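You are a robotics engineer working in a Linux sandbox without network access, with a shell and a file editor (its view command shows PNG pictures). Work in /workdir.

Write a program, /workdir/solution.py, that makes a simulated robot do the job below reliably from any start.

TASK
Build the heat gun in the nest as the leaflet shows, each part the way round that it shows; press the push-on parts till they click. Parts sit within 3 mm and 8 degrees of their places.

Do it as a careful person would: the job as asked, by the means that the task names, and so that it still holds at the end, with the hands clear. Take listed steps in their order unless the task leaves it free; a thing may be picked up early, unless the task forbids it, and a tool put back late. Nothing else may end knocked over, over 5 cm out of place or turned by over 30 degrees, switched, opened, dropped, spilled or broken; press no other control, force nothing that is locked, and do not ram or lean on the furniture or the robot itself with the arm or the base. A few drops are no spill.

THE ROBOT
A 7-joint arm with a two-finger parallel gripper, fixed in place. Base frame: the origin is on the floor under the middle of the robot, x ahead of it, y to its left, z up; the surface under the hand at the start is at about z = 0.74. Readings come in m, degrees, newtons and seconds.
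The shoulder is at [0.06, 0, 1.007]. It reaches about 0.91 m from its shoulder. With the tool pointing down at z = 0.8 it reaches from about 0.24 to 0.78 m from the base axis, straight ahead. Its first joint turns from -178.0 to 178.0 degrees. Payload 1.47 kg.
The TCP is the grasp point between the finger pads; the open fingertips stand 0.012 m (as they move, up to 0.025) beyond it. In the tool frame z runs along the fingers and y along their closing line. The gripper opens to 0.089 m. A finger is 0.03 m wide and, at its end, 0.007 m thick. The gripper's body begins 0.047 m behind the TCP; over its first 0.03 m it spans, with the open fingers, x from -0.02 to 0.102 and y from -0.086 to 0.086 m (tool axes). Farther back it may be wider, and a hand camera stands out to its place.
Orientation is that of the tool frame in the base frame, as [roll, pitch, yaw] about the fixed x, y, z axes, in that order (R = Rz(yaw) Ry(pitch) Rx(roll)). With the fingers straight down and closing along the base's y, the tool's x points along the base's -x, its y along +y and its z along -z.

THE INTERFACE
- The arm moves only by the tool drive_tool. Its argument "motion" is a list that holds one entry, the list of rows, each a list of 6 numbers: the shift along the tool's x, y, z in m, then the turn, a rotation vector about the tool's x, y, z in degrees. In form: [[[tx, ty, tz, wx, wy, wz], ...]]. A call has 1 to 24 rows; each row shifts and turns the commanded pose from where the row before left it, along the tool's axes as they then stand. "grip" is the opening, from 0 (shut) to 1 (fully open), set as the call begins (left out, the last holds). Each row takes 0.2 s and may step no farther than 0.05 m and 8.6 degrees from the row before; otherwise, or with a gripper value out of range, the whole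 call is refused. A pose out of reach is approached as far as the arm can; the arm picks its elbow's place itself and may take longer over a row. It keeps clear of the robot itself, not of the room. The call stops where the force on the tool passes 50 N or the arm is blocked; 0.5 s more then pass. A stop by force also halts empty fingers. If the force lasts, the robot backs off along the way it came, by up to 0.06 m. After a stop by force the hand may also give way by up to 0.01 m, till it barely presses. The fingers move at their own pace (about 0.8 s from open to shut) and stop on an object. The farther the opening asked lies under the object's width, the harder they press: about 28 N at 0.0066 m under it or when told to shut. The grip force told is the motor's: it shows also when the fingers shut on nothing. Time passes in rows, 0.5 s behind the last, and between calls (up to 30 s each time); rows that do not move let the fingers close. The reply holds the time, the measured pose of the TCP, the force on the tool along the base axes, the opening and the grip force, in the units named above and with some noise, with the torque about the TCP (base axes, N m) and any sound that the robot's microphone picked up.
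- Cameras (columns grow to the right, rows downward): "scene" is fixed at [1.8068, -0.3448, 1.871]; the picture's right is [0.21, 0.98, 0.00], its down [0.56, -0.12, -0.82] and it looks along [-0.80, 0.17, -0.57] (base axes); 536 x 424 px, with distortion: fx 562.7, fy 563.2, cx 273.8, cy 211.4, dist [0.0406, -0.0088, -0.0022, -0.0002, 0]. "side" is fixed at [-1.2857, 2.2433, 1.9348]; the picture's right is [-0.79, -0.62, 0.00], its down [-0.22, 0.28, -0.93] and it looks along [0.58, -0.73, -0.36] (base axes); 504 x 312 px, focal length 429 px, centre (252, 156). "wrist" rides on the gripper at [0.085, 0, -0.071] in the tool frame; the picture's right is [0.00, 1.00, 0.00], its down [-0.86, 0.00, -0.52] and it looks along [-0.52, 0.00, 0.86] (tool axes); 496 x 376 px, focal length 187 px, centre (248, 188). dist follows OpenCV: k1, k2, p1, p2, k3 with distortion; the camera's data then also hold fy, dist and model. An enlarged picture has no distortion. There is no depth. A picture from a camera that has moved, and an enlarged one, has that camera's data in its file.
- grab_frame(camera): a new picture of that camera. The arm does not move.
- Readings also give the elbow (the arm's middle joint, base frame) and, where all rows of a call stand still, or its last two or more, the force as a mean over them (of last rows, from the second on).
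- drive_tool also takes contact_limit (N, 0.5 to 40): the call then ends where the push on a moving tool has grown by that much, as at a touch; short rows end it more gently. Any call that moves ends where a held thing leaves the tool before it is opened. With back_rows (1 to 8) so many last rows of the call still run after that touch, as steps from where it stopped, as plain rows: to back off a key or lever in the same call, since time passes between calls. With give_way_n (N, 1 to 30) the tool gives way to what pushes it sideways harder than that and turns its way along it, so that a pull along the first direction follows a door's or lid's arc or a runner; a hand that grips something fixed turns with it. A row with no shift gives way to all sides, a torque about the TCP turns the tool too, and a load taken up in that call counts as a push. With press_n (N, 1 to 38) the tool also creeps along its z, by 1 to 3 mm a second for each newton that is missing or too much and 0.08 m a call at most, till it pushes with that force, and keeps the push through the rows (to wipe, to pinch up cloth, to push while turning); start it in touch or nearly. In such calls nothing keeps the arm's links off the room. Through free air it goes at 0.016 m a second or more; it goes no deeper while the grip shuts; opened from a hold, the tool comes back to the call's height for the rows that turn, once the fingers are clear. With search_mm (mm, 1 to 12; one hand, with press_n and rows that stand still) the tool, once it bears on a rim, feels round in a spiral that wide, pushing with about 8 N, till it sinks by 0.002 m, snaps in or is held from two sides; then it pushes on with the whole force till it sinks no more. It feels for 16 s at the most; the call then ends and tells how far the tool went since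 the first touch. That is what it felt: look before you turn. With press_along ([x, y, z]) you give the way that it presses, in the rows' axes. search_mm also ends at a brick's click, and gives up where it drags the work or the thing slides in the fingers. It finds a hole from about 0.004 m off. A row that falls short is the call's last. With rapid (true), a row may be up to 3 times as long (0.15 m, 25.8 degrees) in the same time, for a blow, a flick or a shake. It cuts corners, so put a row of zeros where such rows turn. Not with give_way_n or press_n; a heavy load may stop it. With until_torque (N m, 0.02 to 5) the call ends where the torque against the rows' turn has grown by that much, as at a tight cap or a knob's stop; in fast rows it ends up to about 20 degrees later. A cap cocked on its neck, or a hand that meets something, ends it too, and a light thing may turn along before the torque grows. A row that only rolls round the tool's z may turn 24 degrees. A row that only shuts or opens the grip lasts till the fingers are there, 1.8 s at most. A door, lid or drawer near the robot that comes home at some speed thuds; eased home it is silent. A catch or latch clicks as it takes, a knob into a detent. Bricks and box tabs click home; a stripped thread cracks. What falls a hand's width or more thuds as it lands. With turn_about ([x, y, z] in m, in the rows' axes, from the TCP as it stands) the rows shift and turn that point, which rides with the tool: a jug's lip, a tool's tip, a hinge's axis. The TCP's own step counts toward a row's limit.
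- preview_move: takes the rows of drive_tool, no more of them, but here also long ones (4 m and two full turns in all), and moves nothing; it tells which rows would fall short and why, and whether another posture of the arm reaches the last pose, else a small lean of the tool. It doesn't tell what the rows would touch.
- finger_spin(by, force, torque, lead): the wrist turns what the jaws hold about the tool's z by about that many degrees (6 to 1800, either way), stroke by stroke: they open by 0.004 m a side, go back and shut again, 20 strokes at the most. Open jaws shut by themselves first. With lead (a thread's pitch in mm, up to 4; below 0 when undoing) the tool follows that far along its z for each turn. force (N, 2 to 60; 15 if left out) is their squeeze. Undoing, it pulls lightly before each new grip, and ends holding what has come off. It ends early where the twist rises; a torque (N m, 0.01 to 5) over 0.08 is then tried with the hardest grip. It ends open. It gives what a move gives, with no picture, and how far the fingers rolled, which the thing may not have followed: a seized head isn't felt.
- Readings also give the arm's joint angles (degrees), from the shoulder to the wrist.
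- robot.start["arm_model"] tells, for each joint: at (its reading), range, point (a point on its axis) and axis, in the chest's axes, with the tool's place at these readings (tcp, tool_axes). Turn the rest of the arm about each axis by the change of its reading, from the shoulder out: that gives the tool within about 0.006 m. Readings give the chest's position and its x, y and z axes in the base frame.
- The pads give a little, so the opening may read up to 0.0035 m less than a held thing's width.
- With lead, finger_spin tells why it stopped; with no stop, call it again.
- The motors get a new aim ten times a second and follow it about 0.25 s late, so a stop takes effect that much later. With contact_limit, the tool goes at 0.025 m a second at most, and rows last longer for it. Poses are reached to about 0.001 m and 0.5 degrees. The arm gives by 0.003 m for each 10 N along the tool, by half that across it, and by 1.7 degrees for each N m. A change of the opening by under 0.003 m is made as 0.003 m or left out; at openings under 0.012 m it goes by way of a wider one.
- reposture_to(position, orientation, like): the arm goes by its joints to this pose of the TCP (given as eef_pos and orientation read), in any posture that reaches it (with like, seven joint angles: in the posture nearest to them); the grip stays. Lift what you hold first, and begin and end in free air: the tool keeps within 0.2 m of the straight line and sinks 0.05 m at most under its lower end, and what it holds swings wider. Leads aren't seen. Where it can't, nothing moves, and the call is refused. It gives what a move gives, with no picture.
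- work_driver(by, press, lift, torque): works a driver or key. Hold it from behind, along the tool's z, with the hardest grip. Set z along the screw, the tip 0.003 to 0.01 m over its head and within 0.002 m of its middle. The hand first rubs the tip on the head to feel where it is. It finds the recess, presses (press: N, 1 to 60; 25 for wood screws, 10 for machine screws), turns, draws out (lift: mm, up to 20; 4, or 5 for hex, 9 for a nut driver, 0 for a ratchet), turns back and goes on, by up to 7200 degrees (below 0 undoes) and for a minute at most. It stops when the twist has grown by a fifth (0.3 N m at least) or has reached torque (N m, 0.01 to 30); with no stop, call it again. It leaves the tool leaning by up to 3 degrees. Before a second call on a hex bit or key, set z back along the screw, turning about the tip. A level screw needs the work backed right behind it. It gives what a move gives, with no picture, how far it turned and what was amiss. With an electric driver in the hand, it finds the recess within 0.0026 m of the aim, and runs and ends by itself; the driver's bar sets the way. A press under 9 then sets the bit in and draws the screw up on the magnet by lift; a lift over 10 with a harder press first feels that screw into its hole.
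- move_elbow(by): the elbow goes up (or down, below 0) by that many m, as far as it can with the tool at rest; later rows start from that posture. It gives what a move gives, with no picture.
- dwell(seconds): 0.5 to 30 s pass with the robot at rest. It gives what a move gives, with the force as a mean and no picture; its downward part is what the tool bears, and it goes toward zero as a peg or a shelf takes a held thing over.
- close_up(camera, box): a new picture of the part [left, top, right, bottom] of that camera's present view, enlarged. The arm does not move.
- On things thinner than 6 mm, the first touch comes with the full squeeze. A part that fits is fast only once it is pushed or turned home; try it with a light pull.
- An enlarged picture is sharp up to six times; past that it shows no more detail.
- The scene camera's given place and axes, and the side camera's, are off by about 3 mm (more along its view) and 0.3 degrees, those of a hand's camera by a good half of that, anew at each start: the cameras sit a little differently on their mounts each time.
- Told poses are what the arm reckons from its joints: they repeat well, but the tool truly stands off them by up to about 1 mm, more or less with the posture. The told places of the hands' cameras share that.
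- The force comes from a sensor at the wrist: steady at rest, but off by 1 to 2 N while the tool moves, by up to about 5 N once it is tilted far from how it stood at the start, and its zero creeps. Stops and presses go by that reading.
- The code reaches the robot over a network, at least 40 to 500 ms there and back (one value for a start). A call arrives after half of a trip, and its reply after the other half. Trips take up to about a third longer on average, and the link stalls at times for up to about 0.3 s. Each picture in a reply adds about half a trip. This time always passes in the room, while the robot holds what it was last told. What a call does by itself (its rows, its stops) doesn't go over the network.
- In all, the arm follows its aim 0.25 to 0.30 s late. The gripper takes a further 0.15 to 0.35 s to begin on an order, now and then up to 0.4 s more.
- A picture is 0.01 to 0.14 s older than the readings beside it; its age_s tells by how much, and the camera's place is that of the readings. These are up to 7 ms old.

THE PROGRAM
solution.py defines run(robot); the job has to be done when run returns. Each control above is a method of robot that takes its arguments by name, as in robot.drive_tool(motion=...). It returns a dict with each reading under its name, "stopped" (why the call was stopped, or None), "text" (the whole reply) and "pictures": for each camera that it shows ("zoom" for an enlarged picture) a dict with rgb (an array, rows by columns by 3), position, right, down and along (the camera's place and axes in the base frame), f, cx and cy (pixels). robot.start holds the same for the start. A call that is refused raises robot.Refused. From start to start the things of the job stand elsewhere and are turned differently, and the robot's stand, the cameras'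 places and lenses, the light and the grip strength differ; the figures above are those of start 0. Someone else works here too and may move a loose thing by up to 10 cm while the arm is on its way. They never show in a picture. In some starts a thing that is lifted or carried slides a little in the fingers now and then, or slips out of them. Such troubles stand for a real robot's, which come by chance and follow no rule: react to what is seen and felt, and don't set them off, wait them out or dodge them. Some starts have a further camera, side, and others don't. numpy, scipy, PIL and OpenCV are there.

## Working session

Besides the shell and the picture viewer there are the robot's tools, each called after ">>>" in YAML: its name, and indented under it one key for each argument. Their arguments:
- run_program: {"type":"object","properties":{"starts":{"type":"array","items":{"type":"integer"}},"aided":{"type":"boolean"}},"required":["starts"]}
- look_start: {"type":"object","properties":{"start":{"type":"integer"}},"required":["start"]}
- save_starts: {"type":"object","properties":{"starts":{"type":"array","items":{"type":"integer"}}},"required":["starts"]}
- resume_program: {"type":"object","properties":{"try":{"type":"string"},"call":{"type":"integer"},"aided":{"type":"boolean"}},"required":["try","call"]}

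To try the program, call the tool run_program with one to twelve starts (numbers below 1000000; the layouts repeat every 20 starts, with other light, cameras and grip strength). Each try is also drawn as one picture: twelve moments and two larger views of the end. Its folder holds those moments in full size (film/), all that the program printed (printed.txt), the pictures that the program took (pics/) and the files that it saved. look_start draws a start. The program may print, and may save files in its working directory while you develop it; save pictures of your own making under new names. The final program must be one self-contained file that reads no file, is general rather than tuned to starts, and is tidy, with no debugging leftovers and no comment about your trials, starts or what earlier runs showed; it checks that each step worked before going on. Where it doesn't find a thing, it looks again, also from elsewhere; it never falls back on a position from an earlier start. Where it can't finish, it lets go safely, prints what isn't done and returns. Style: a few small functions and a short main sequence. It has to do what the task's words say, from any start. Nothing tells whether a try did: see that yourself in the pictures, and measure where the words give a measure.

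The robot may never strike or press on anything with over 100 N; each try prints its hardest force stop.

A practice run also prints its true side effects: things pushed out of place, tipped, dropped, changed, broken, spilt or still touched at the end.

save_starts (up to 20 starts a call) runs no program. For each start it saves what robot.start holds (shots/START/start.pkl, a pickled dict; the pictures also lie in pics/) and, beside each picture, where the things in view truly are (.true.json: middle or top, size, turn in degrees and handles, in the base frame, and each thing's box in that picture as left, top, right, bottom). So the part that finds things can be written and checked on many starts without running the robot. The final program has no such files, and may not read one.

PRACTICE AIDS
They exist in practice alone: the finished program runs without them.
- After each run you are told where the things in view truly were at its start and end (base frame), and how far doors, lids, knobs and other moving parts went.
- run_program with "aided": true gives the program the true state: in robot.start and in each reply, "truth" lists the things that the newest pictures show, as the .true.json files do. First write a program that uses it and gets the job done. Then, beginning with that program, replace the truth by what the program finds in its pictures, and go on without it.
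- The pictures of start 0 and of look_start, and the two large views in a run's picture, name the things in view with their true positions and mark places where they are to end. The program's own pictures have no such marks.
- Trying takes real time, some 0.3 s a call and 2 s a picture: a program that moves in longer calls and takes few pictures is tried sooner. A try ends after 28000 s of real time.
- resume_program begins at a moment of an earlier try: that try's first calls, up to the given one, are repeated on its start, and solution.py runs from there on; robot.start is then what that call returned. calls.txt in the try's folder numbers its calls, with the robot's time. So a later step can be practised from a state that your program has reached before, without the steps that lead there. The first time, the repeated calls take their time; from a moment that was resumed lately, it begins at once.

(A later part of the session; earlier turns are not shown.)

```bash
cd /workdir; cat src/c_vision.py src/d_planning.py
```

```text
# ---------------------------------------------------------------- vision

FLAT = (5, 5, 0, 0, 0, 5)
GROUND = pose(-500, -1000) @ np.diag([2, 2, 1, 1])
LEAST_SHARE = {"plain": 0.15, "dark": 0.4, "green": 0.3, "blue": 0.05, "red": 0.4, "brown": 0.04, "yellow": 0.4}


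def chroma(rgb):
    level = np.log(cv2.GaussianBlur(rgb.astype(np.float32), (0, 0), 1) + 4)
    return level[..., ::2] - level[..., 1:2]


def sample(image, uv, mode=cv2.INTER_LINEAR):
    """The image's values at a 2-D array of pixel positions."""
    return cv2.remap(image, uv.astype(np.float32), None, mode)


def camera_pose(picture):
    T = np.eye(4)
    T[:3] = np.transpose([picture["right"], picture["down"], picture["along"], np.multiply(picture["position"], 1000)])
    return pose(*unpose(T))


class View:
    """A wrist picture with its camera's pose, the fingers that show in it and its edges."""

    def __init__(self, picture, mount, wood, fingers):
        self.rgb, self.wood, self.fingers = picture["rgb"], wood, fingers
        self.f, self.centre = picture["f"], np.array([picture["cx"], picture["cy"]]) - 0.5
        self.camera = camera_pose(picture) @ mount
        image = cv2.GaussianBlur(self.rgb.astype(np.float32), (0, 0), 1.0)
        self.gx, self.gy = (cv2.Sobel(image, cv2.CV_32F, i, 1 - i, scale=1 / 8) for i in (1, 0))
        self.level = cv2.GaussianBlur(image, (0, 0), 2.0) + 25
        self.grain = float(np.median(norm((self.gx / self.level)[::4, ::4], axis=2))) + 0.001

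    @property
    def eye(self):
        return self.camera[:3, 3]

    def project(self, points):
        q = apply(inv(self.camera), points)
        return self.f * q[..., :2] / np.maximum(q[..., 2:], 1) + self.centre

    def inside(self, uv, margin=3):
        return ((uv > margin) & (uv < np.array(self.rgb.shape[1::-1]) - margin)).all(-1)

    def tint(self, colour):
        """The pixels of a colour; "table" for the table's own, "plain" for other greys and whites."""
        off = chroma(self.rgb) - self.wood
        red, blue = off[..., 0] + 0.05, off[..., 1] - 0.13
        table = norm(off, axis=2) < 0.05
        plain = ~table & (np.abs(red) < 0.2) & (np.abs(blue + 0.05) < 0.3)
        light = (self.level[..., 1] - 25) / np.percentile(self.rgb[..., 1], 90)
        smooth = norm(np.hypot(self.gx, self.gy) / self.level, axis=2) < 0.04 + 3 * self.grain
        return {"table": table & smooth & (light > 0.3), "plain": plain, "dark": (light < np.where(table, 0.3, 0.55)) & (np.abs(red) < 0.35),
                "green": (red < -0.35) & (blue < -0.2),
                "blue": blue > 0.25, "red": red > 0.45, "brown": red > 0.3, "yellow": (blue < -0.6) & (red > -0.05) & (red < 0.45)}[colour].astype(np.float32)

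    def silhouette(self, shape, T):
        mask = np.zeros(self.rgb.shape[:2], np.uint8)
        for solid in placed(T, *shape.solids):
            uv = np.clip(self.project(solid), -9000, 9000).round().astype(np.int32)
            if (apply(inv(self.camera), solid)[:, 2] > 0).any():
                cv2.fillConvexPoly(mask, cv2.convexHull(uv), 1)
        return mask

    def seen(self, shape, T, others=(), most=900):
        """The shape's edge points that show in this picture, and their edges' normals there."""
        p, t = shape.outline(apply(inv(T), self.eye))
        p, t = apply(T, p), t @ T[:3, :3].T
        keep = np.flatnonzero(self.inside(self.project(p)))
        keep = keep[::len(keep) // most + 1]
        for other, U in [self.fingers, *[entry for entry in others if entry[0] is not shape], (shape, T)]:
            if len(keep):
                keep = keep[~other.hides(apply(inv(U), p[keep]), apply(inv(U), self.eye))]
        p, t = p[keep], t[keep]
        return p, unit(self.project(p + 0.1 * t) - self.project(p))[:, ::-1] * [1, -1]

    def shows(self, shape, T):
        return self.inside(self.project(apply(T, shape.edges[::9, 0]))).any()

    def edge_offsets(self, uv, normal, sigma):
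        """How far along each normal the picture's nearest edge lies (pixels), and how sure that is."""
        steps = np.arange(-int(2.5 * sigma) - 2, int(2.5 * sigma) + 3.0)
        line = uv[:, None] + steps[:, None] * normal[:, None]
        level = np.maximum(sample(self.level, uv[:, None]), 25)
        gx, gy = sample(self.gx, line) / level, sample(self.gy, line) / level
        nx, ny = normal[:, 0, None, None], normal[:, 1, None, None]
        g = np.maximum(norm(gx * nx + gy * ny, axis=2) - norm(gx * ny - gy * nx, axis=2), 0)
        left, mid, right = g[:, :-2], g[:, 1:-1], g[:, 2:]
        peak = (mid > left) & (mid >= right)
        at = steps[1:-1] + peak * 0.5 * (right - left) / np.maximum(2 * mid - left - right, 1e-9)
        w = peak * mid ** 2 / (mid ** 2 + (4 * self.grain) ** 2) * np.sqrt(mid / (mid + 0.03)) * np.exp(-0.5 * (at / sigma) ** 2)
        total = w.sum(1)
        return (w * at).sum(1) / (total + 1e-9), total / (total + 0.15)

    def edge_maps(self, spread):
        """For eight directions of the normal, how near a good edge each pixel is."""
        maps, size = [], 2 * int(spread) + 1
        table = cv2.GaussianBlur(cv2.medianBlur(self.tint("table"), 5), (0, 0), 1.5)
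        gx, gy = self.gx / self.level, self.gy / self.level
        tx, ty = (cv2.Sobel(table, cv2.CV_32F, i, 1 - i, scale=1 / 8) for i in (1, 0))
        for a in np.arange(8) * np.pi / 8:
            g = np.maximum(norm(gx * np.cos(a) + gy * np.sin(a), axis=2) - 2 * norm(gx * np.sin(a) - gy * np.cos(a), axis=2), 0)
            border = np.maximum(np.abs(tx * np.cos(a) + ty * np.sin(a)) - 2 * np.abs(tx * np.sin(a) - ty * np.cos(a)), 0)
            g = (g ** 2 / (g ** 2 + (4 * self.grain) ** 2 + 0.015 ** 2) + 3 * border).astype(np.float32)
            maps.append(cv2.blur(cv2.dilate(g, np.ones((size, size))), (size, size)))
        return np.array(maps)


def edge_equations(view, shape, T, reach, others, *frames):
    """Normal equations for small motions of the shape in the given frames, and how well each edge point is matched."""
    p, normal = view.seen(shape, T, others)
    if len(p) < 3:
        return np.zeros((6 * len(frames),) * 2), np.zeros(6 * len(frames)), np.zeros(len(p))
    q = apply(inv(view.camera), p)
    offset, weight = view.edge_offsets(view.project(p), normal, np.clip(reach * view.f / np.median(q[:, 2]), 0.8, 30))
    push = np.c_[normal, -(normal * q[:, :2]).sum(1) / q[:, 2]] @ view.camera[:3, :3].T
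    J = np.hstack([np.c_[push @ F[:3, :3], np.radians(np.cross(p - F[:3, 3], push)) @ F[:3, :3]] for F in frames])
    weighted = J.T * weight / (0.3 + reach) ** 2
    return weighted @ J, weighted @ (offset * q[:, 2] / view.f), weight


def reaches(first):
    """Shrinking distances within which an edge is looked for."""
    return [*np.geomspace(first, 0.15, 4 + int(2.5 * np.log(first / 0.15))), 0.15]


def fit(shape, T, views, slack=FLAT, reach=2, others=(), axes=np.eye(4)):
    """Moves the shape onto the edges in the views, by about `slack` along and about the axes. Gives the pose and a score."""
    stiffness, moved = (np.array(slack) + 1e-4) ** -2, np.zeros(6)
    for reach in reaches(reach):
        frame = pose(*apply(T, shape.centre), *unpose(axes)[3:])
        H, b, weights = np.diag(stiffness), -stiffness * moved, []
        for view in views:
            dH, db, weight = edge_equations(view, shape, T, reach, others, frame)
            depth = np.r_[0.008 * apply(inv(frame), view.eye), 0, 0, 0]
            trust = inv(np.eye(6) + dH @ (np.outer(depth, depth) + np.diag([0.1] * 3 + [5 / shape.radius] * 3) ** 2))
            H, b, weights = H + trust @ dH, b + trust @ db, np.r_[weights, weight]
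        step = np.linalg.solve(H, b)
        T, moved = frame @ pose(*step) @ inv(frame) @ T, moved + step
    return T, weights.sum() / (len(weights) + 5)


def locate(shape, T, views, slack, loose, others, axes):
    """Like fit, but takes a pose within the `loose` slack instead if that suits the views clearly better."""
    best, top = fit(shape, T, views, slack, 1.5, others, axes)
    for reach in 2.5, 6:
        U, score = fit(shape, T, views, loose, reach, others, axes)
        if score > top + 0.04:
            best, top = U, score
    return best, top


def match(view, shape, T, others):
    """How much of the shape's edges the view bears out."""
    weights = edge_equations(view, shape, T, 0.2, others, T)[2]
    return weights.sum() / (len(weights) + 5)


def calibrate(shape, T, views, finger_views):
    """Finds how the camera truly sits on the hand, from views of one fixed thing and of the fingers."""
    stiffness, moved, mount = np.array([5, 5, 10, .05, .05, 5, 2, 2, 2, .2, .2, .2]) ** -2, np.zeros(12), pose()
    for reach in reaches(3) + [0.15] * 2:
        H, b = np.diag(stiffness), -stiffness * moved
        for view in views:
            dH, db, _ = edge_equations(view, shape, T, reach, (), T, view.camera)
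            H, b = H + dH, b + db
        for view in finger_views:
            dH, db, _ = edge_equations(view, *view.fingers, reach, (), view.camera)
            H[6:, 6:], b[6:] = H[6:, 6:] + dH, b[6:] + db
        step = np.linalg.solve(H, b)
        T, mount, moved = T @ pose(*step[:6]), mount @ pose(*-step[6:]), moved + step
        for view in views + finger_views:
            view.camera = view.camera @ pose(*-step[6:])
    return T, mount


def lying_poses(thing, rests, spot):
    """The thing on a surface point, in each of these rests and turned every way that looks different."""
    for rest in rests:
        upright = abs(rest[2, 2]) > 0.99
        rest = pose(*-apply(rest, thing.shape.centre)[:2]) @ rest
        step = 15 if upright and thing.turns == ROUND else min(7.5, 750 / thing.shape.radius)
        for yaw in np.arange(0, 360 / thing.turns if upright else 360, step):
            yield pose(*spot, rz=yaw) @ rest


def search(thing, view, poses, radius, others=()):
    """The best fit of a thing in a view, from any of these poses shifted by up to `radius`. Gives the pose and a score."""
    shape, pitch = thing.shape, max(1.5, min(7, thing.shape.radius / 20), radius / 40)
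    steps = np.arange(-radius, radius + pitch, pitch)
    shifts = grid(steps, steps)
    shifts = shifts[norm(shifts, axis=1) <= radius]
    maps = view.edge_maps(0.5 * pitch * view.f / norm(view.eye - poses[0][:3, 3]))
    tint, ranked = view.tint(thing.colour), []
    inner = np.concatenate([0.6 * s.mean(0) + 0.4 * s[::len(s) // 4] for s in shape.solids])
    inner = inner[::len(inner) // 30 + 1]
    for T in poses:
        p, normal = view.seen(shape, T, most=250)
        p, bins = p[::len(p) // 70 + 1], np.round(np.arctan2(normal[:, 1], normal[:, 0]) * 8 / np.pi).astype(int)[::len(p) // 70 + 1] % 8
        edges = sum(sample(maps[k], view.project(p[bins == k, None] + shifts), cv2.INTER_NEAREST).sum(0) for k in set(bins))
        colour = sample(tint, view.project(apply(T, inner)[:, None] + shifts), cv2.INTER_NEAREST).mean(0)
        merit = edges / (len(p) + 5) * np.minimum(1, 0.3 + 2.5 * colour)
        ranked.append((merit.max(), pose(*shifts[merit.argmax()]) @ T, colour[merit.argmax()]))
    ranked.sort(key=lambda entry: -entry[0])
    fits = [fit(shape, T, [view], FLAT, 0.8 * pitch, others) for _, T, colour in ranked[:5] if colour > 0.03]
    fits = [(T, score) for T, score in fits if colour_share(thing, T, view) > LEAST_SHARE[thing.colour]]
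    return max(fits, key=lambda found: found[1], default=(None, 0))


def colour_share(thing, T, view):
    """How much of the thing's silhouette has its main colour."""
    mask = view.silhouette(thing.shape, T) > view.silhouette(*view.fingers)
    return view.tint(thing.colour)[mask].sum() / (mask.sum() + 1)


def wood_colour(views):
    """The chroma of the table top: the commonest among the pale, warm pixels."""
    colours = np.concatenate([chroma(view.rgb)[::6, ::6][view.rgb[::6, ::6, 1] > 90] for view in views])
    colour = np.median(colours[colours[:, 0] > colours[:, 1] + 0.08], axis=0)
    for radius in 0.1, 0.05, 0.03:
        colour = np.median(colours[norm(colours - colour, axis=1) < radius], axis=0)
    return colour


def grown(mask, radius):
    """A mask of ground cells, widened by a radius, or narrowed if that is negative."""
    if radius < 0:
        return ~grown(~mask, -radius)
    return cv2.distanceTransform((~mask).astype(np.uint8), cv2.DIST_L2, 5) * GROUND[0, 0] <= radius


def ground(views, level, known, colour=None):
    """The ground cells that any view shows, past the known things, in a colour or at all."""
    cells = False
    for view in views:
        hidden = sum(view.silhouette(*entry) for entry in [*known, view.fingers])
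        rim = 2 * int(5 * view.f / (view.eye[2] - level)) + 3
        shown = (cv2.dilate(hidden, np.ones((rim, rim))) == 0) * (view.tint(colour) if colour else np.float32(1))
        lens = np.c_[view.f * np.eye(3, 2), np.r_[view.centre, 1]]
        to_pixels = lens @ (inv(view.camera) @ pose(z=level) @ GROUND)[:3, [0, 1, 3]]
        cells |= cv2.warpPerspective(shown, to_pixels, (800, 1000), flags=cv2.INTER_LINEAR | cv2.WARP_INVERSE_MAP) > 0.7
    return cells


def table_top(views, level):
    """The ground cells within the table's outline."""
    bare = grown(grown(ground(views, level, [], "table"), -15), 15)
    return cv2.fillConvexPoly(np.zeros(bare.shape, np.uint8), cv2.convexHull(cv2.findNonZero(bare.astype(np.uint8))), 1) > 0


def unknown_cells(views, level, known):
    """The ground cells, amid the bare table, that something unknown covers in all views."""
    bare = grown(grown(ground(views, level, known, "table"), -6), 6)
    return grown(grown(bare, 70), -74) & ground(views, level, known) & ~bare


def patches(cells, level):
    """The middles and radii of the solid patches among some ground cells, the largest first."""
    count, labels = cv2.connectedComponents(grown(grown(cells, -5), 5).astype(np.uint8))
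    found = [apply(pose(z=level) @ GROUND, np.c_[np.argwhere(labels == i)[:, ::-1], np.zeros((labels == i).sum())]) for i in range(1, count)]
    return [(p.mean(0), norm(p - p.mean(0), axis=1).max()) for p in sorted(found, key=len, reverse=True) if len(p) > 25]


# ---------------------------------------------------------------- planning

DOWN = pose(rx=180)
MARGINS = np.array([0.5, 1, 2, 4, 7])
Move = namedtuple("Move", "merit source grasp width spread goal short")


def skeleton(solid, step):
    """Points along a convex solid's edges."""
    return np.r_[solid, [edge[0] for edge in hull_edges(ConvexHull(solid), step)]]


FINGER = np.concatenate([skeleton(solid, step) for solid, step in zip(finger_solids(0)[::2], (3, 2.2, 4, 9))]) - finger_tip(0) * Z
BODY = np.r_[grid(np.linspace(-22, 22, 7), np.linspace(-52, 52, 11), (-44,)),
             skeleton(np.r_[box(-22, 22, -52, 52, -50, -44), box(-36, 36, -58, 58, -120, -110)], 20),
             skeleton(lathe((48, -110), (52, -290), sides=8), 30), skeleton(box(68, 112, -20, 20, -108, -58), 12),
             skeleton(box(30, 80, -9, 9, -125, -85), 20)]


def hand(gap):
    """Points on the hand at an opening, in the tool's frame."""
    return np.concatenate([*paired(FINGER + [0, gap / 2, finger_tip(gap)]), BODY])


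def open_gap(width, spread):
    return max(width + 2 * spread, 12.6)


class Relief:
    """A height map of the things around a place, in layers that are widened by each of MARGINS."""
    CELL, SIZE = 0.5, 1200

    def __init__(self, place, floor, things):
        self.corner = place[:2] - self.CELL * self.SIZE / 2
        height, layers = np.full((self.SIZE, self.SIZE), floor, np.float32), []
        for shape, T in things:
            for solid, planes in zip(placed(T, *shape.solids), shape.faces):
                self.add(height, solid, planes @ inv(T))
        for cells in np.diff(np.r_[0, MARGINS]) / self.CELL:
            height = cv2.dilate(height, cv2.getStructuringElement(cv2.MORPH_ELLIPSE, (2 * int(cells) + 1,) * 2))
            layers.append(height)
        self.layers = np.array(layers)

    def add(self, height, solid, planes):
        cells = np.clip((solid[:, :2] - self.corner) / self.CELL + 0.5, 0, self.SIZE - 1).astype(int)
        (i0, j0), (i1, j1) = cells.min(0), cells.max(0) + 1
        x, y = self.corner[0] + self.CELL * np.arange(i0, i1)[:, None], self.corner[1] + self.CELL * np.arange(j0, j1)
        top, bottom = np.inf, -np.inf
        for a, b, c, d in planes:
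            if c > -1e-4:
                top = np.minimum(top, -(a * x + b * y + d) / max(c, 1e-4))
            else:
                bottom = np.maximum(bottom, -(a * x + b * y + d) / c)
        height[i0:i1, j0:j1] = np.maximum(height[i0:i1, j0:j1], np.where(top >= bottom, top, 0))

    def overlap(self, tool, points, shifts=np.zeros((1, 3))):
        """How deep the tool's points sink into each layer (columns), for each shift along the tool's axes (rows)."""
        points, shifts = apply(tool, points), shifts @ tool[:3, :3].T
        points = points[points[:, 2] + shifts[:, 2].min() < self.layers[-1, ::4, ::4].max() + 5]
        if not len(points):
            return np.full((len(shifts), len(MARGINS)), -5.0)
        cells = ((points[:, 1::-1] - self.corner[::-1]) / self.CELL).astype(np.float32) + (shifts[:, None, 1::-1] / self.CELL).astype(np.float32)
        heights = [(sample(layer, cells, cv2.INTER_NEAREST) - points[:, 2].astype(np.float32)).max(1) for layer in self.layers]
        return np.transpose(heights) - shifts[:, 2:]


def posture(tool, shoulder):
    """The tool's lean (two rotation-vector parts) and its twist, both seen from the shoulder's bearing."""
    local = pose(rz=-bearing(tool[:3, 3] - shoulder)) @ tool @ DOWN
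    lean = swing(Z, local[:3, 2])
    return np.r_[unpose(lean)[3:5], bearing((inv(lean) @ local)[:3, 0])]


def from_posture(place, lean_and_twist, shoulder):
    rx, ry, twist = lean_and_twist
    return pose(*place, rz=bearing(place - shoulder)) @ pose(rx=rx, ry=ry) @ pose(rz=twist) @ DOWN


def strain(tool, shoulder):
    """How awkward a tool pose is for the arm; infinite if it is out of reach or the wrist would flip there."""
    along, flange = tool[:3, 2], apply(tool, [0, 0, -247]) - shoulder
    out = unit(flange * [1, 1, 0])
    ahead = unit(out - (out @ along) * along)
    wrist = flange - 76 * ahead
    stretch = norm(wrist)
    if along[2] > -0.42 or stretch > 635 or wrist @ out < 85:
        return np.inf
    pitch = np.arcsin(wrist[2] / stretch) - np.arccos((351 ** 2 + stretch ** 2 - 298 ** 2) / (2 * 351 * stretch)) - 0.22
    bend = (np.cos(pitch) * out + np.sin(pitch) * Z) @ ahead
    sideways, outward, twist = posture(tool, shoulder)
    if bend < 0.12 or abs(twist) > 168 - 0.9 * abs(sideways):
        return np.inf
    return 0.06 * np.hypot(sideways, outward) + 0.003 * abs(twist) + 0.03 * max(0, stretch - 600) + 4 * max(0, 0.45 - bend)


def pinches(part, width, turned, patch):
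    """The shifts that bring a tool, turned like this, over a hold's faces, and how well each would hold."""
    points, centre, tip = apply(inv(turned), patch), apply(inv(turned), part.shape.centre), finger_tip(width)
    x, z = points[:, 0], points[:, 2]
    reach = (np.ptp(x) + 22) // 4
    shifts = grid(x.mean() + 2 * np.arange(-reach, reach + 1), (0,), z.min() - tip + np.r_[5:18:1.0, 18:32:2.0])
    across, behind = 15 - np.abs(x - shifts[:, :1]), tip - 1.5 + shifts[:, 2:] - z
    depth = np.minimum(np.minimum(across, behind), np.minimum(37 - behind, (across + behind - 2) * 0.7))
    touch = (depth > 0.3) / np.maximum((depth > 0.3).sum(1, keepdims=True), 1)
    middle = touch @ points
    span = np.sqrt(12 * np.maximum(touch @ (points ** 2).sum(1) - (middle ** 2).sum(1), 0))
    quality = (np.minimum(depth.max(1), 10) + 0.3 * np.minimum(span, 22)
               - 0.04 * norm(middle - centre, axis=1) - 0.03 * np.abs(middle[:, 0] - shifts[:, 0]))
    return shifts[depth.max(1) > 3], quality[depth.max(1) > 3]


def pick_cost(relief, tool, width, shifts):
    """For each shift, the cost of closing the fingers there, and how far they can stand off the part before."""
    shut, spreads = relief.overlap(tool, hand(width), shifts), np.array([6, 2.5])
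    costs = np.array([np.where(np.maximum(shut, relief.overlap(tool, hand(open_gap(width, spread)), shifts)) < -1.2,
                               5 / MARGINS + 3 / spread, np.inf).min(1) for spread in spreads])
    return costs.min(0), spreads[costs.argmin(0)]


def release_cost(relief, tool, width, shifts, path, drop):
    """For each shift, the cost of coming in by the path and letting go at most `drop` higher, and how much higher."""
    states = [(tool, open_gap(width, 2)), (tool, width), *[(pose(*offset) @ tool, width) for offset in path]]
    short = np.maximum(np.max([relief.overlap(T, hand(gap), shifts) for T, gap in states], axis=0) + 0.8, 0)
    costs = np.where(short <= drop, 0.7 * short + 2.5 / MARGINS, np.inf)
    return costs.min(1), short[np.arange(len(short)), costs.argmin(1)]


def plan_move(part, goals, here, there, shoulder, path=(), drop=0):
    """The best grasp that takes a part from where it is to one of the goals, given the reliefs at both ends."""
    def options(poses, tool):
        costs = [(strain(T @ tool, shoulder) + 8 * abs(T[2] @ tool[:, 1]), i) for i, T in enumerate(poses)
                 if T[2] @ tool[:, 2] < -0.42 and abs(T[2] @ tool[:, 1]) < 0.3]
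        return [(cost, poses[i]) for cost, i in sorted(costs) if cost < np.inf]

    own, best = Relief(part.centre, 0, [(part.shape, part.pose)]), Move(-np.inf, *[None] * 6)
    sources, ways = [part.pose @ T for T in part.alike], []
    for (width, frame, patch), tilt, flip in product(part.holds, range(0, 360, 10), (0, 180)):
        turned = frame @ pose(ry=tilt) @ pose(rz=flip)
        middle = turned @ pose(*apply(inv(turned) @ frame, patch.mean(0)))
        ends = options(goals, middle)
        starts = ends and options(sources, middle)
        if starts:
            ways.append((starts[0][0] + ends[0][0], width, turned, apply(frame, patch), starts, ends))
    for rank, (_, width, turned, patch, starts, ends) in enumerate(sorted(ways, key=lambda way: way[0])):
        if best.width and rank > 30:
            break
        shifts, quality = pinches(part, width, turned, patch)
        for (end, goal), (start, source) in product(ends[:3], starts[::len(starts) // 13 + 1]):
            keep = np.flatnonzero(quality - start - end - 2 > best.merit)
            if len(keep):
                keep = keep[own.overlap(source @ turned, hand(width + 3), shifts[keep])[:, 0] < -0.8]
            if len(keep):
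                cost, short = release_cost(there, goal @ turned, width, shifts[keep], path, drop)
                merit = quality[keep] - start - end - cost
                good = merit - 1.5 > best.merit
                keep, merit, short = keep[good], merit[good], short[good]
            if len(keep):
                cost, spread = pick_cost(here, source @ turned, width, shifts[keep])
                i = np.argmax(merit - cost)
                move = Move(merit[i] - cost[i], source, turned @ pose(*shifts[keep[i]]), width, spread[i], goal, short[i])
                if move.merit > best.merit and max(strain(pose(z=z) @ T @ move.grasp, shoulder) for T in (source, goal) for z in (0, 110)) < np.inf:
                    best = move
    return best if best.width else None
```

```bash
cd /workdir; cat src/e_arm.py src/f_finding.py
```

```text
# ---------------------------------------------------------------- the arm

CAMERA = np.array([85, 0, -72])
FULL_GAP = 88.8


class Trouble(Exception):
    """A step did not go as planned."""


class Lost(Trouble):
    """A thing is not where it was thought to be."""

    def __init__(self, thing):
        super().__init__(f"the {thing.name} is not where it was")
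        self.thing = thing


def between(a, b, step):
    """Poses on the straight way from a to b, b included."""
    move = unpose(inv(a) @ b)
    count = int(max(norm(move[:3]) / step, norm(move[3:]) / 7.5)) + 1
    return [a @ pose(*move * (i + 1) / count) for i in range(count)]


class Arm:
    """The robot's controls in terms of poses. `load` is the part in the fingers and `held` its pose in the tool's frame."""

    def __init__(self, robot):
        self.robot, self.reply, self.lens = robot, robot.start, robot.start["pictures"]["wrist"]
        self.shoulder = np.multiply(robot.start["chest position"], 1000) + 60 * X
        self.aim, self.camera = self.tool, inv(self.tool) @ camera_pose(self.lens)
        self.mount, self.wood, self.load, self.held, self.clicked = pose(), None, None, pose(), False

    @property
    def tool(self):
        turn = Rotation.from_euler("xyz", self.reply["orientation"], degrees=True)
        return pose(*np.multiply(self.reply["eef_pos"], 1000), *turn.as_rotvec(degrees=True))

    @property
    def gap(self):
        return 1000 * self.reply["finger_gap"]

    @property
    def force(self):
        return np.array(self.reply["contact_force"])

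    def twist_posture(self):
        """The present posture, its twist counted the way round that the wrist is wound."""
        rx, ry, twist = posture(self.tool, self.shoulder)
        wound = abs(twist) > 140 and twist * self.reply["joint angles"][6] > 0
        return np.array([rx, ry, twist - 360 * np.sign(twist) * wound])

    def drive(self, poses, **options):
        """One call through the poses. The commanded pose is tracked, and drawn toward the measured one."""
        way = [self.aim, *poses]
        rows = [(unpose(inv(a) @ b) / [1000, 1000, 1000, 1, 1, 1]).tolist() for a, b in zip(way, way[1:])]
        self.reply = self.robot.drive_tool(motion=[rows], **options)
        self.clicked |= "click" in self.reply["text"] or "snap" in self.reply["text"]
        off = unpose(inv(way[-1]) @ self.tool)
        if self.reply["stopped"] or norm(self.force) < 4:
            self.aim = way[-1] @ pose(*off * (1 if self.reply["stopped"] or norm(off) > 2 else 0.35))
        else:
            self.aim = way[-1]
        if self.load and "left the tool" in self.reply["text"]:
            raise Lost(self.load)
        return not self.reply["stopped"] and not ("out of reach" in self.reply["text"] and norm(off) > 3)

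    def follow(self, poses, **options):
        """Drives the tool through the poses; False if it was stopped on the way."""
        return all(self.drive(poses[i:i + 24], **options) for i in range(0, len(poses), 24))

    def line(self, goal, step=40, **options):
        return self.follow(between(self.aim, goal, step), **options)

    def settle(self, goal, way):
        """Goes to a pose, and comes in again while the tool stands too far off it across the way."""
        self.line(goal, 3)
        for side in X, Y, -X, -Y:
            if norm(np.cross(apply(goal, 25 * Z) - apply(self.tool, 25 * Z), way)) < 0.4:
                break
            self.follow([pose(*1.5 * np.cross(way, side + Z) - 1.5 * way) @ goal, pose(*-way) @ goal, goal])

    def press(self, way, force, **options):
        """Pushes along a direction with a force."""
        self.drive([self.aim] * 4, press_n=force, press_along=(way @ self.tool[:3, :3]).tolist(), **options)
        self.aim = self.tool

    def press_home(self, way, forces):
        """Pushes harder and harder till a click is heard, then eases off."""
        for force in forces:
            if not self.clicked:
                self.press(way, force)
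        self.press(way, 1)

    def grip(self, gap):
        self.drive([self.aim], grip=min(1, float(gap) / FULL_GAP))

    def view(self, point=None, size=None):
        """A picture, enlarged to `size` around a point if one is given."""
        frame, centre = np.array(self.lens["rgb"].shape[1::-1]), np.array([self.lens["cx"], self.lens["cy"]])
        half = frame / 2
        if point is not None:
            q = apply(inv(self.tool @ self.camera), point)
            half = half * np.clip(self.lens["f"] * size * norm(q) / q[2] ** 2 / frame[1], 1 / 6, 1)
            centre = centre + self.lens["f"] * q[:2] / q[2]
        centre = np.clip(centre, half, frame - half)
        picture = self.robot.close_up(camera="wrist", box=[*map(float, centre - half), *map(float, centre + half)])["pictures"]["zoom"]
        return View(picture, self.mount, self.wood, (finger_shape(round(self.gap, 1)), camera_pose(picture) @ inv(self.camera)))


# ---------------------------------------------------------------- finding things

TILES = (310, 270), (530, 330), (760, 360)
HEADROOM = 108
SURE = 0.36


class Bench:
    """The table, what is known of the things on it, and the ways to look at them."""

    def __init__(self, arm):
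        self.arm, self.table, self.top = arm, 740, None
        self.leaflet, self.nest, self.rack = fixtures()
        self.parts = gun_parts()
        self.things = {thing.name: thing for thing in [self.leaflet, self.nest, self.rack, *self.parts]}

    def known(self, *but):
        """Shapes and poses of all that has been found."""
        if self.arm.load:
            self.arm.load.pose = self.arm.tool @ self.arm.held
        return [(thing.shape, thing.pose) for thing in self.things.values() if thing.pose is not None and thing not in but]

    def shift(self, thing, T):
        """Gives a thing a new pose; the parts that are seated on it follow."""
        for part in self.parts:
            if part.seated and part.base == thing.name:
                self.shift(part, T @ inv(thing.pose) @ part.pose)
        thing.pose = T

    def seat(self, part):
        """The part's place on its base, as that stands now."""
        base = self.things[part.base]
        return base.pose @ inv(base.seat) @ part.seat

    def relief(self, place, *but):
        return Relief(place, self.table, self.known(*but))

    def bulk(self):
        """Points on the hand and on what it holds, in the tool's frame."""
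        load = [apply(self.arm.held, self.arm.load.shape.corners)] if self.arm.load else []
        return np.concatenate([hand(self.arm.gap), *load])

    def raised(self, tool):
        """The pose, lifted till it clears all that lies on the table."""
        return pose(z=max(0, self.table + HEADROOM - apply(tool, self.bulk())[:, 2].min())) @ tool

    def leaflet_room(self, tool):
        if self.leaflet.pose is None:
            return np.inf
        planes = self.leaflet.shape.faces[-1] @ inv(self.leaflet.pose)
        return (apply(tool, self.bulk()) @ planes[:, :3].T + planes[:, 3]).max(1).min()

    def route(self, goal, farthest):
        """Poses that lead up, round the shoulder at no more than a distance, and down to the goal."""
        shoulder, ends = self.arm.shoulder, []
        for tool, lean_and_twist in (self.arm.tool, self.arm.twist_posture()), (goal, posture(goal, self.arm.shoulder)):
            arm = self.raised(tool)[:3, 3] - shoulder
            ends.append(np.r_[min(norm(arm[:2]), farthest), bearing(arm), arm[2], lean_and_twist])
        change = np.abs(ends[1] - ends[0])
        count = int(max(norm(change[:3] * [1, 10, 1]) / 36, (change[1] + norm(change[3:])) / 7.2)) + 2
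        arc = [self.raised(from_posture(shoulder + apply(pose(rz=azimuth), [r, 0, z]), rest, shoulder))
               for r, azimuth, z, *rest in np.linspace(*ends, count)]
        keys = [self.arm.aim, self.raised(self.arm.aim), *arc, self.raised(goal), goal]
        return [T for a, b in zip(keys, keys[1:]) for T in between(a, b, 40)]

    def travel(self, goal, gap=None):
        options = {"grip": min(1, float(gap) / FULL_GAP)} if gap else {}
        routes = [self.route(goal, farthest) for farthest in (900, 600, 520, 440)]
        if not self.arm.follow(max(routes, key=lambda route: min(25, *map(self.leaflet_room, route))), **options):
            raise Trouble("the arm was stopped on its way")

    def overlook(self, point, twists=(0, 60, -60, 120, -120), height=200):
        """Brings the camera over a point of the table."""
        def cost(tool):
            return strain(self.raised(tool), self.arm.shoulder) + max(0, 30 - self.leaflet_room(self.raised(tool)))
        tools = [from_posture(np.r_[point[:2], self.table], (0, lean, twist), self.arm.shoulder) for lean in (0, 15, -15, -30) for twist in twists]
        tools = [pose(*height * unit(Z - aslant * tool[:3, 2])) @ tool @ pose(*-CAMERA) for tool in tools for aslant in (0, 9)]
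        self.travel(self.raised(min(tools, key=cost)), FULL_GAP)

    def scan(self, shift=0):
        """Wide views and enlarged tiles of the whole table."""
        views = []
        for azimuth in np.arange(90, -91, -30) * np.sign(bearing(self.arm.tool[:3, 3] - self.arm.shoulder) + 0.1) + shift:
            station = pose(*self.arm.shoulder[:2], self.table, rz=azimuth)
            self.travel(station @ pose(580, 0, 430, ry=-25) @ DOWN @ pose(*-CAMERA), FULL_GAP)
            views.append([self.arm.view(), *[self.arm.view(apply(station, r * X), size) for r, size in TILES]])
        wide, tiles = [row[0] for row in views], [tile for row in views for tile in row[1:]]
        self.arm.wood = wood_colour(tiles)
        for view in wide + tiles:
            view.wood = self.arm.wood
        self.top = table_top(tiles, self.table)
        return wide, tiles

    def on_table(self, point, margin=0):
        column, row = np.clip(apply(inv(GROUND), point)[:2], 0, np.array(self.top.shape[::-1]) - 1).astype(int)
        return grown(self.top, -margin - 1)[row, column]

    def free_spots(self, part):
        """Places on the table with room around them, the handiest first."""
        taken = ~self.top.astype(bool) * np.uint8(1)
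        for shape, T in self.known(part):
            cv2.fillConvexPoly(taken, cv2.convexHull(apply(inv(GROUND) @ T, shape.corners)[:, :2].astype(np.int32)), 1)
        room = cv2.distanceTransform(1 - taken, cv2.DIST_L2, 5)[::5, ::5].T.ravel() * GROUND[0, 0]
        spots = apply(pose(z=self.table) @ GROUND, grid(range(0, taken.shape[1], 5), range(0, taken.shape[0], 5)))
        merit = (np.minimum(room, part.shape.radius + 60) - 0.15 * np.abs(norm((spots - self.arm.shoulder)[:, :2], axis=1) - 420)
                 - 0.03 * norm(spots - part.centre, axis=1))
        merit[room < 0.7 * part.shape.radius + 20] = -np.inf
        while merit.max() > -np.inf:
            yield spots[merit.argmax()]
            merit[norm(spots - spots[merit.argmax()], axis=1) < 100] = -np.inf

    def spots(self, views):
        """Where the views show something on the table that is not known yet."""
        return patches(unknown_cells(views, self.table, self.known()), self.table)

    def find_large(self, thing, wide, tiles):
        """Looks for a large thing around the patches of its colour."""
        found = []
        for spot, _ in patches(ground(tiles, self.table, self.known(), thing.colour) & self.top, self.table)[:4]:
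            view = min(wide, key=lambda view: norm(view.eye - spot))
            T, _ = search(thing, view, list(lying_poses(thing, thing.rests[:1], spot)), 0.9 * thing.shape.radius, self.known())
            if T is not None and self.on_table(apply(T, thing.shape.centre)):
                found.append(fit(thing.shape, T, [tile for tile in tiles if tile.shows(thing.shape, T)] or [view], FLAT, 5, self.known()))
        T, score = max(found, key=lambda entry: entry[1], default=(None, 0))
        thing.pose = T if score > SURE else None

    def find_rack(self, wide, tiles):
        """Looks for the rack with the parts that it holds."""
        load = [solid for name, place in RACK_PLACES.items() for solid in placed(place, *self.things[name].shape.solids)]
        full = Thing("full rack", "brown", Shape(self.rack.shape.solids[0], *load, bulk=self.rack.shape.solids[1:], step=2.5))
        self.find_large(full, wide, tiles)
        if full.pose is not None:
            self.rack.pose = full.pose
            for name, place in RACK_PLACES.items():
                self.things[name].pose = full.pose @ place

    def calibrate(self):
        """Measures the nest, the table's height and the camera's mount."""
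        views, finger_views = [], []
        for twist in 120, 40, -40, -120:
            self.overlook(self.nest.centre, [twist], 230)
            views += [self.arm.view(apply(self.nest.pose, point), 130) for point in ([25, 0, -25], [139, 0, -25], [60, -155, -25])]
            finger_views.append(self.arm.view(self.arm.tool[:3, 3], 90))
        self.nest.pose, self.arm.mount = calibrate(self.nest.shape, self.nest.pose, views, finger_views)
        self.table = self.nest.pose[2, 3] - NEST_HEIGHT

    def identify(self, spots, every_rest):
        """Looks closely at each spot and shares the spots out among the missing parts."""
        missing = [part for part in self.parts if part.pose is None]
        found = []
        for spot, radius in sorted(spots, key=lambda entry: bearing(entry[0])):
            self.overlook(spot)
            view = self.arm.view(spot, 2 * radius + 70)
            if any(norm(other - spot) < radius + 15 for other, _ in self.spots([view])):
                found.append([search(part, view, list(lying_poses(part, part.rests[:None if every_rest else 1], spot)), radius + 10, self.known())
                              for part in missing])
        if found:
            for i, j in zip(*linear_sum_assignment([[score ** 2 for _, score in row] for row in found], maximize=True)):
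                if found[i][j][1] > SURE:
                    missing[j].pose = found[i][j][0]

    def find_again(self, part, hints):
        """Looks for a part near the poses where it was last known, and else all over the table."""
        part.pose, part.seated = None, False
        for hint in hints:
            middle = apply(hint, part.shape.centre)
            self.overlook(middle, height=200 + part.shape.radius)
            close, wide = self.arm.view(middle, 2 * part.shape.radius + 70), self.arm.view(middle, 2 * part.shape.radius + 240)
            T, score = search(part, close, [about(middle, pose(rz=yaw)) @ hint for yaw in range(-30, 31, 6)], 25, self.known())
            if score > 1.3 * SURE:
                part.pose = T
            elif part.shape.radius > 100:
                self.find_large(part, [wide], [wide])
            else:
                self.identify(self.spots([wide]), every_rest=True)
            if part.pose is not None:
                return
        self.survey()

    def survey(self):
        """Finds whatever is missing, looking again from other places if need be."""
        for attempt, shift in enumerate((0, 15, -8)):
            wide, tiles = self.scan(shift)
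            for thing in self.leaflet, self.nest, self.things["lower half"], self.things["upper half"]:
                if thing.pose is None:
                    self.find_large(thing, wide, tiles)
            if self.rack.pose is None:
                self.find_rack(wide, tiles)
            if self.leaflet.pose is not None and self.nest.pose is not None:
                if np.allclose(self.arm.mount, pose()):
                    self.calibrate()
                self.identify(self.spots(tiles), every_rest=attempt > 0)
            missing = [name for name, thing in self.things.items() if thing.pose is None]
            if not missing:
                return
        raise Trouble("not found: " + ", ".join(missing))
```

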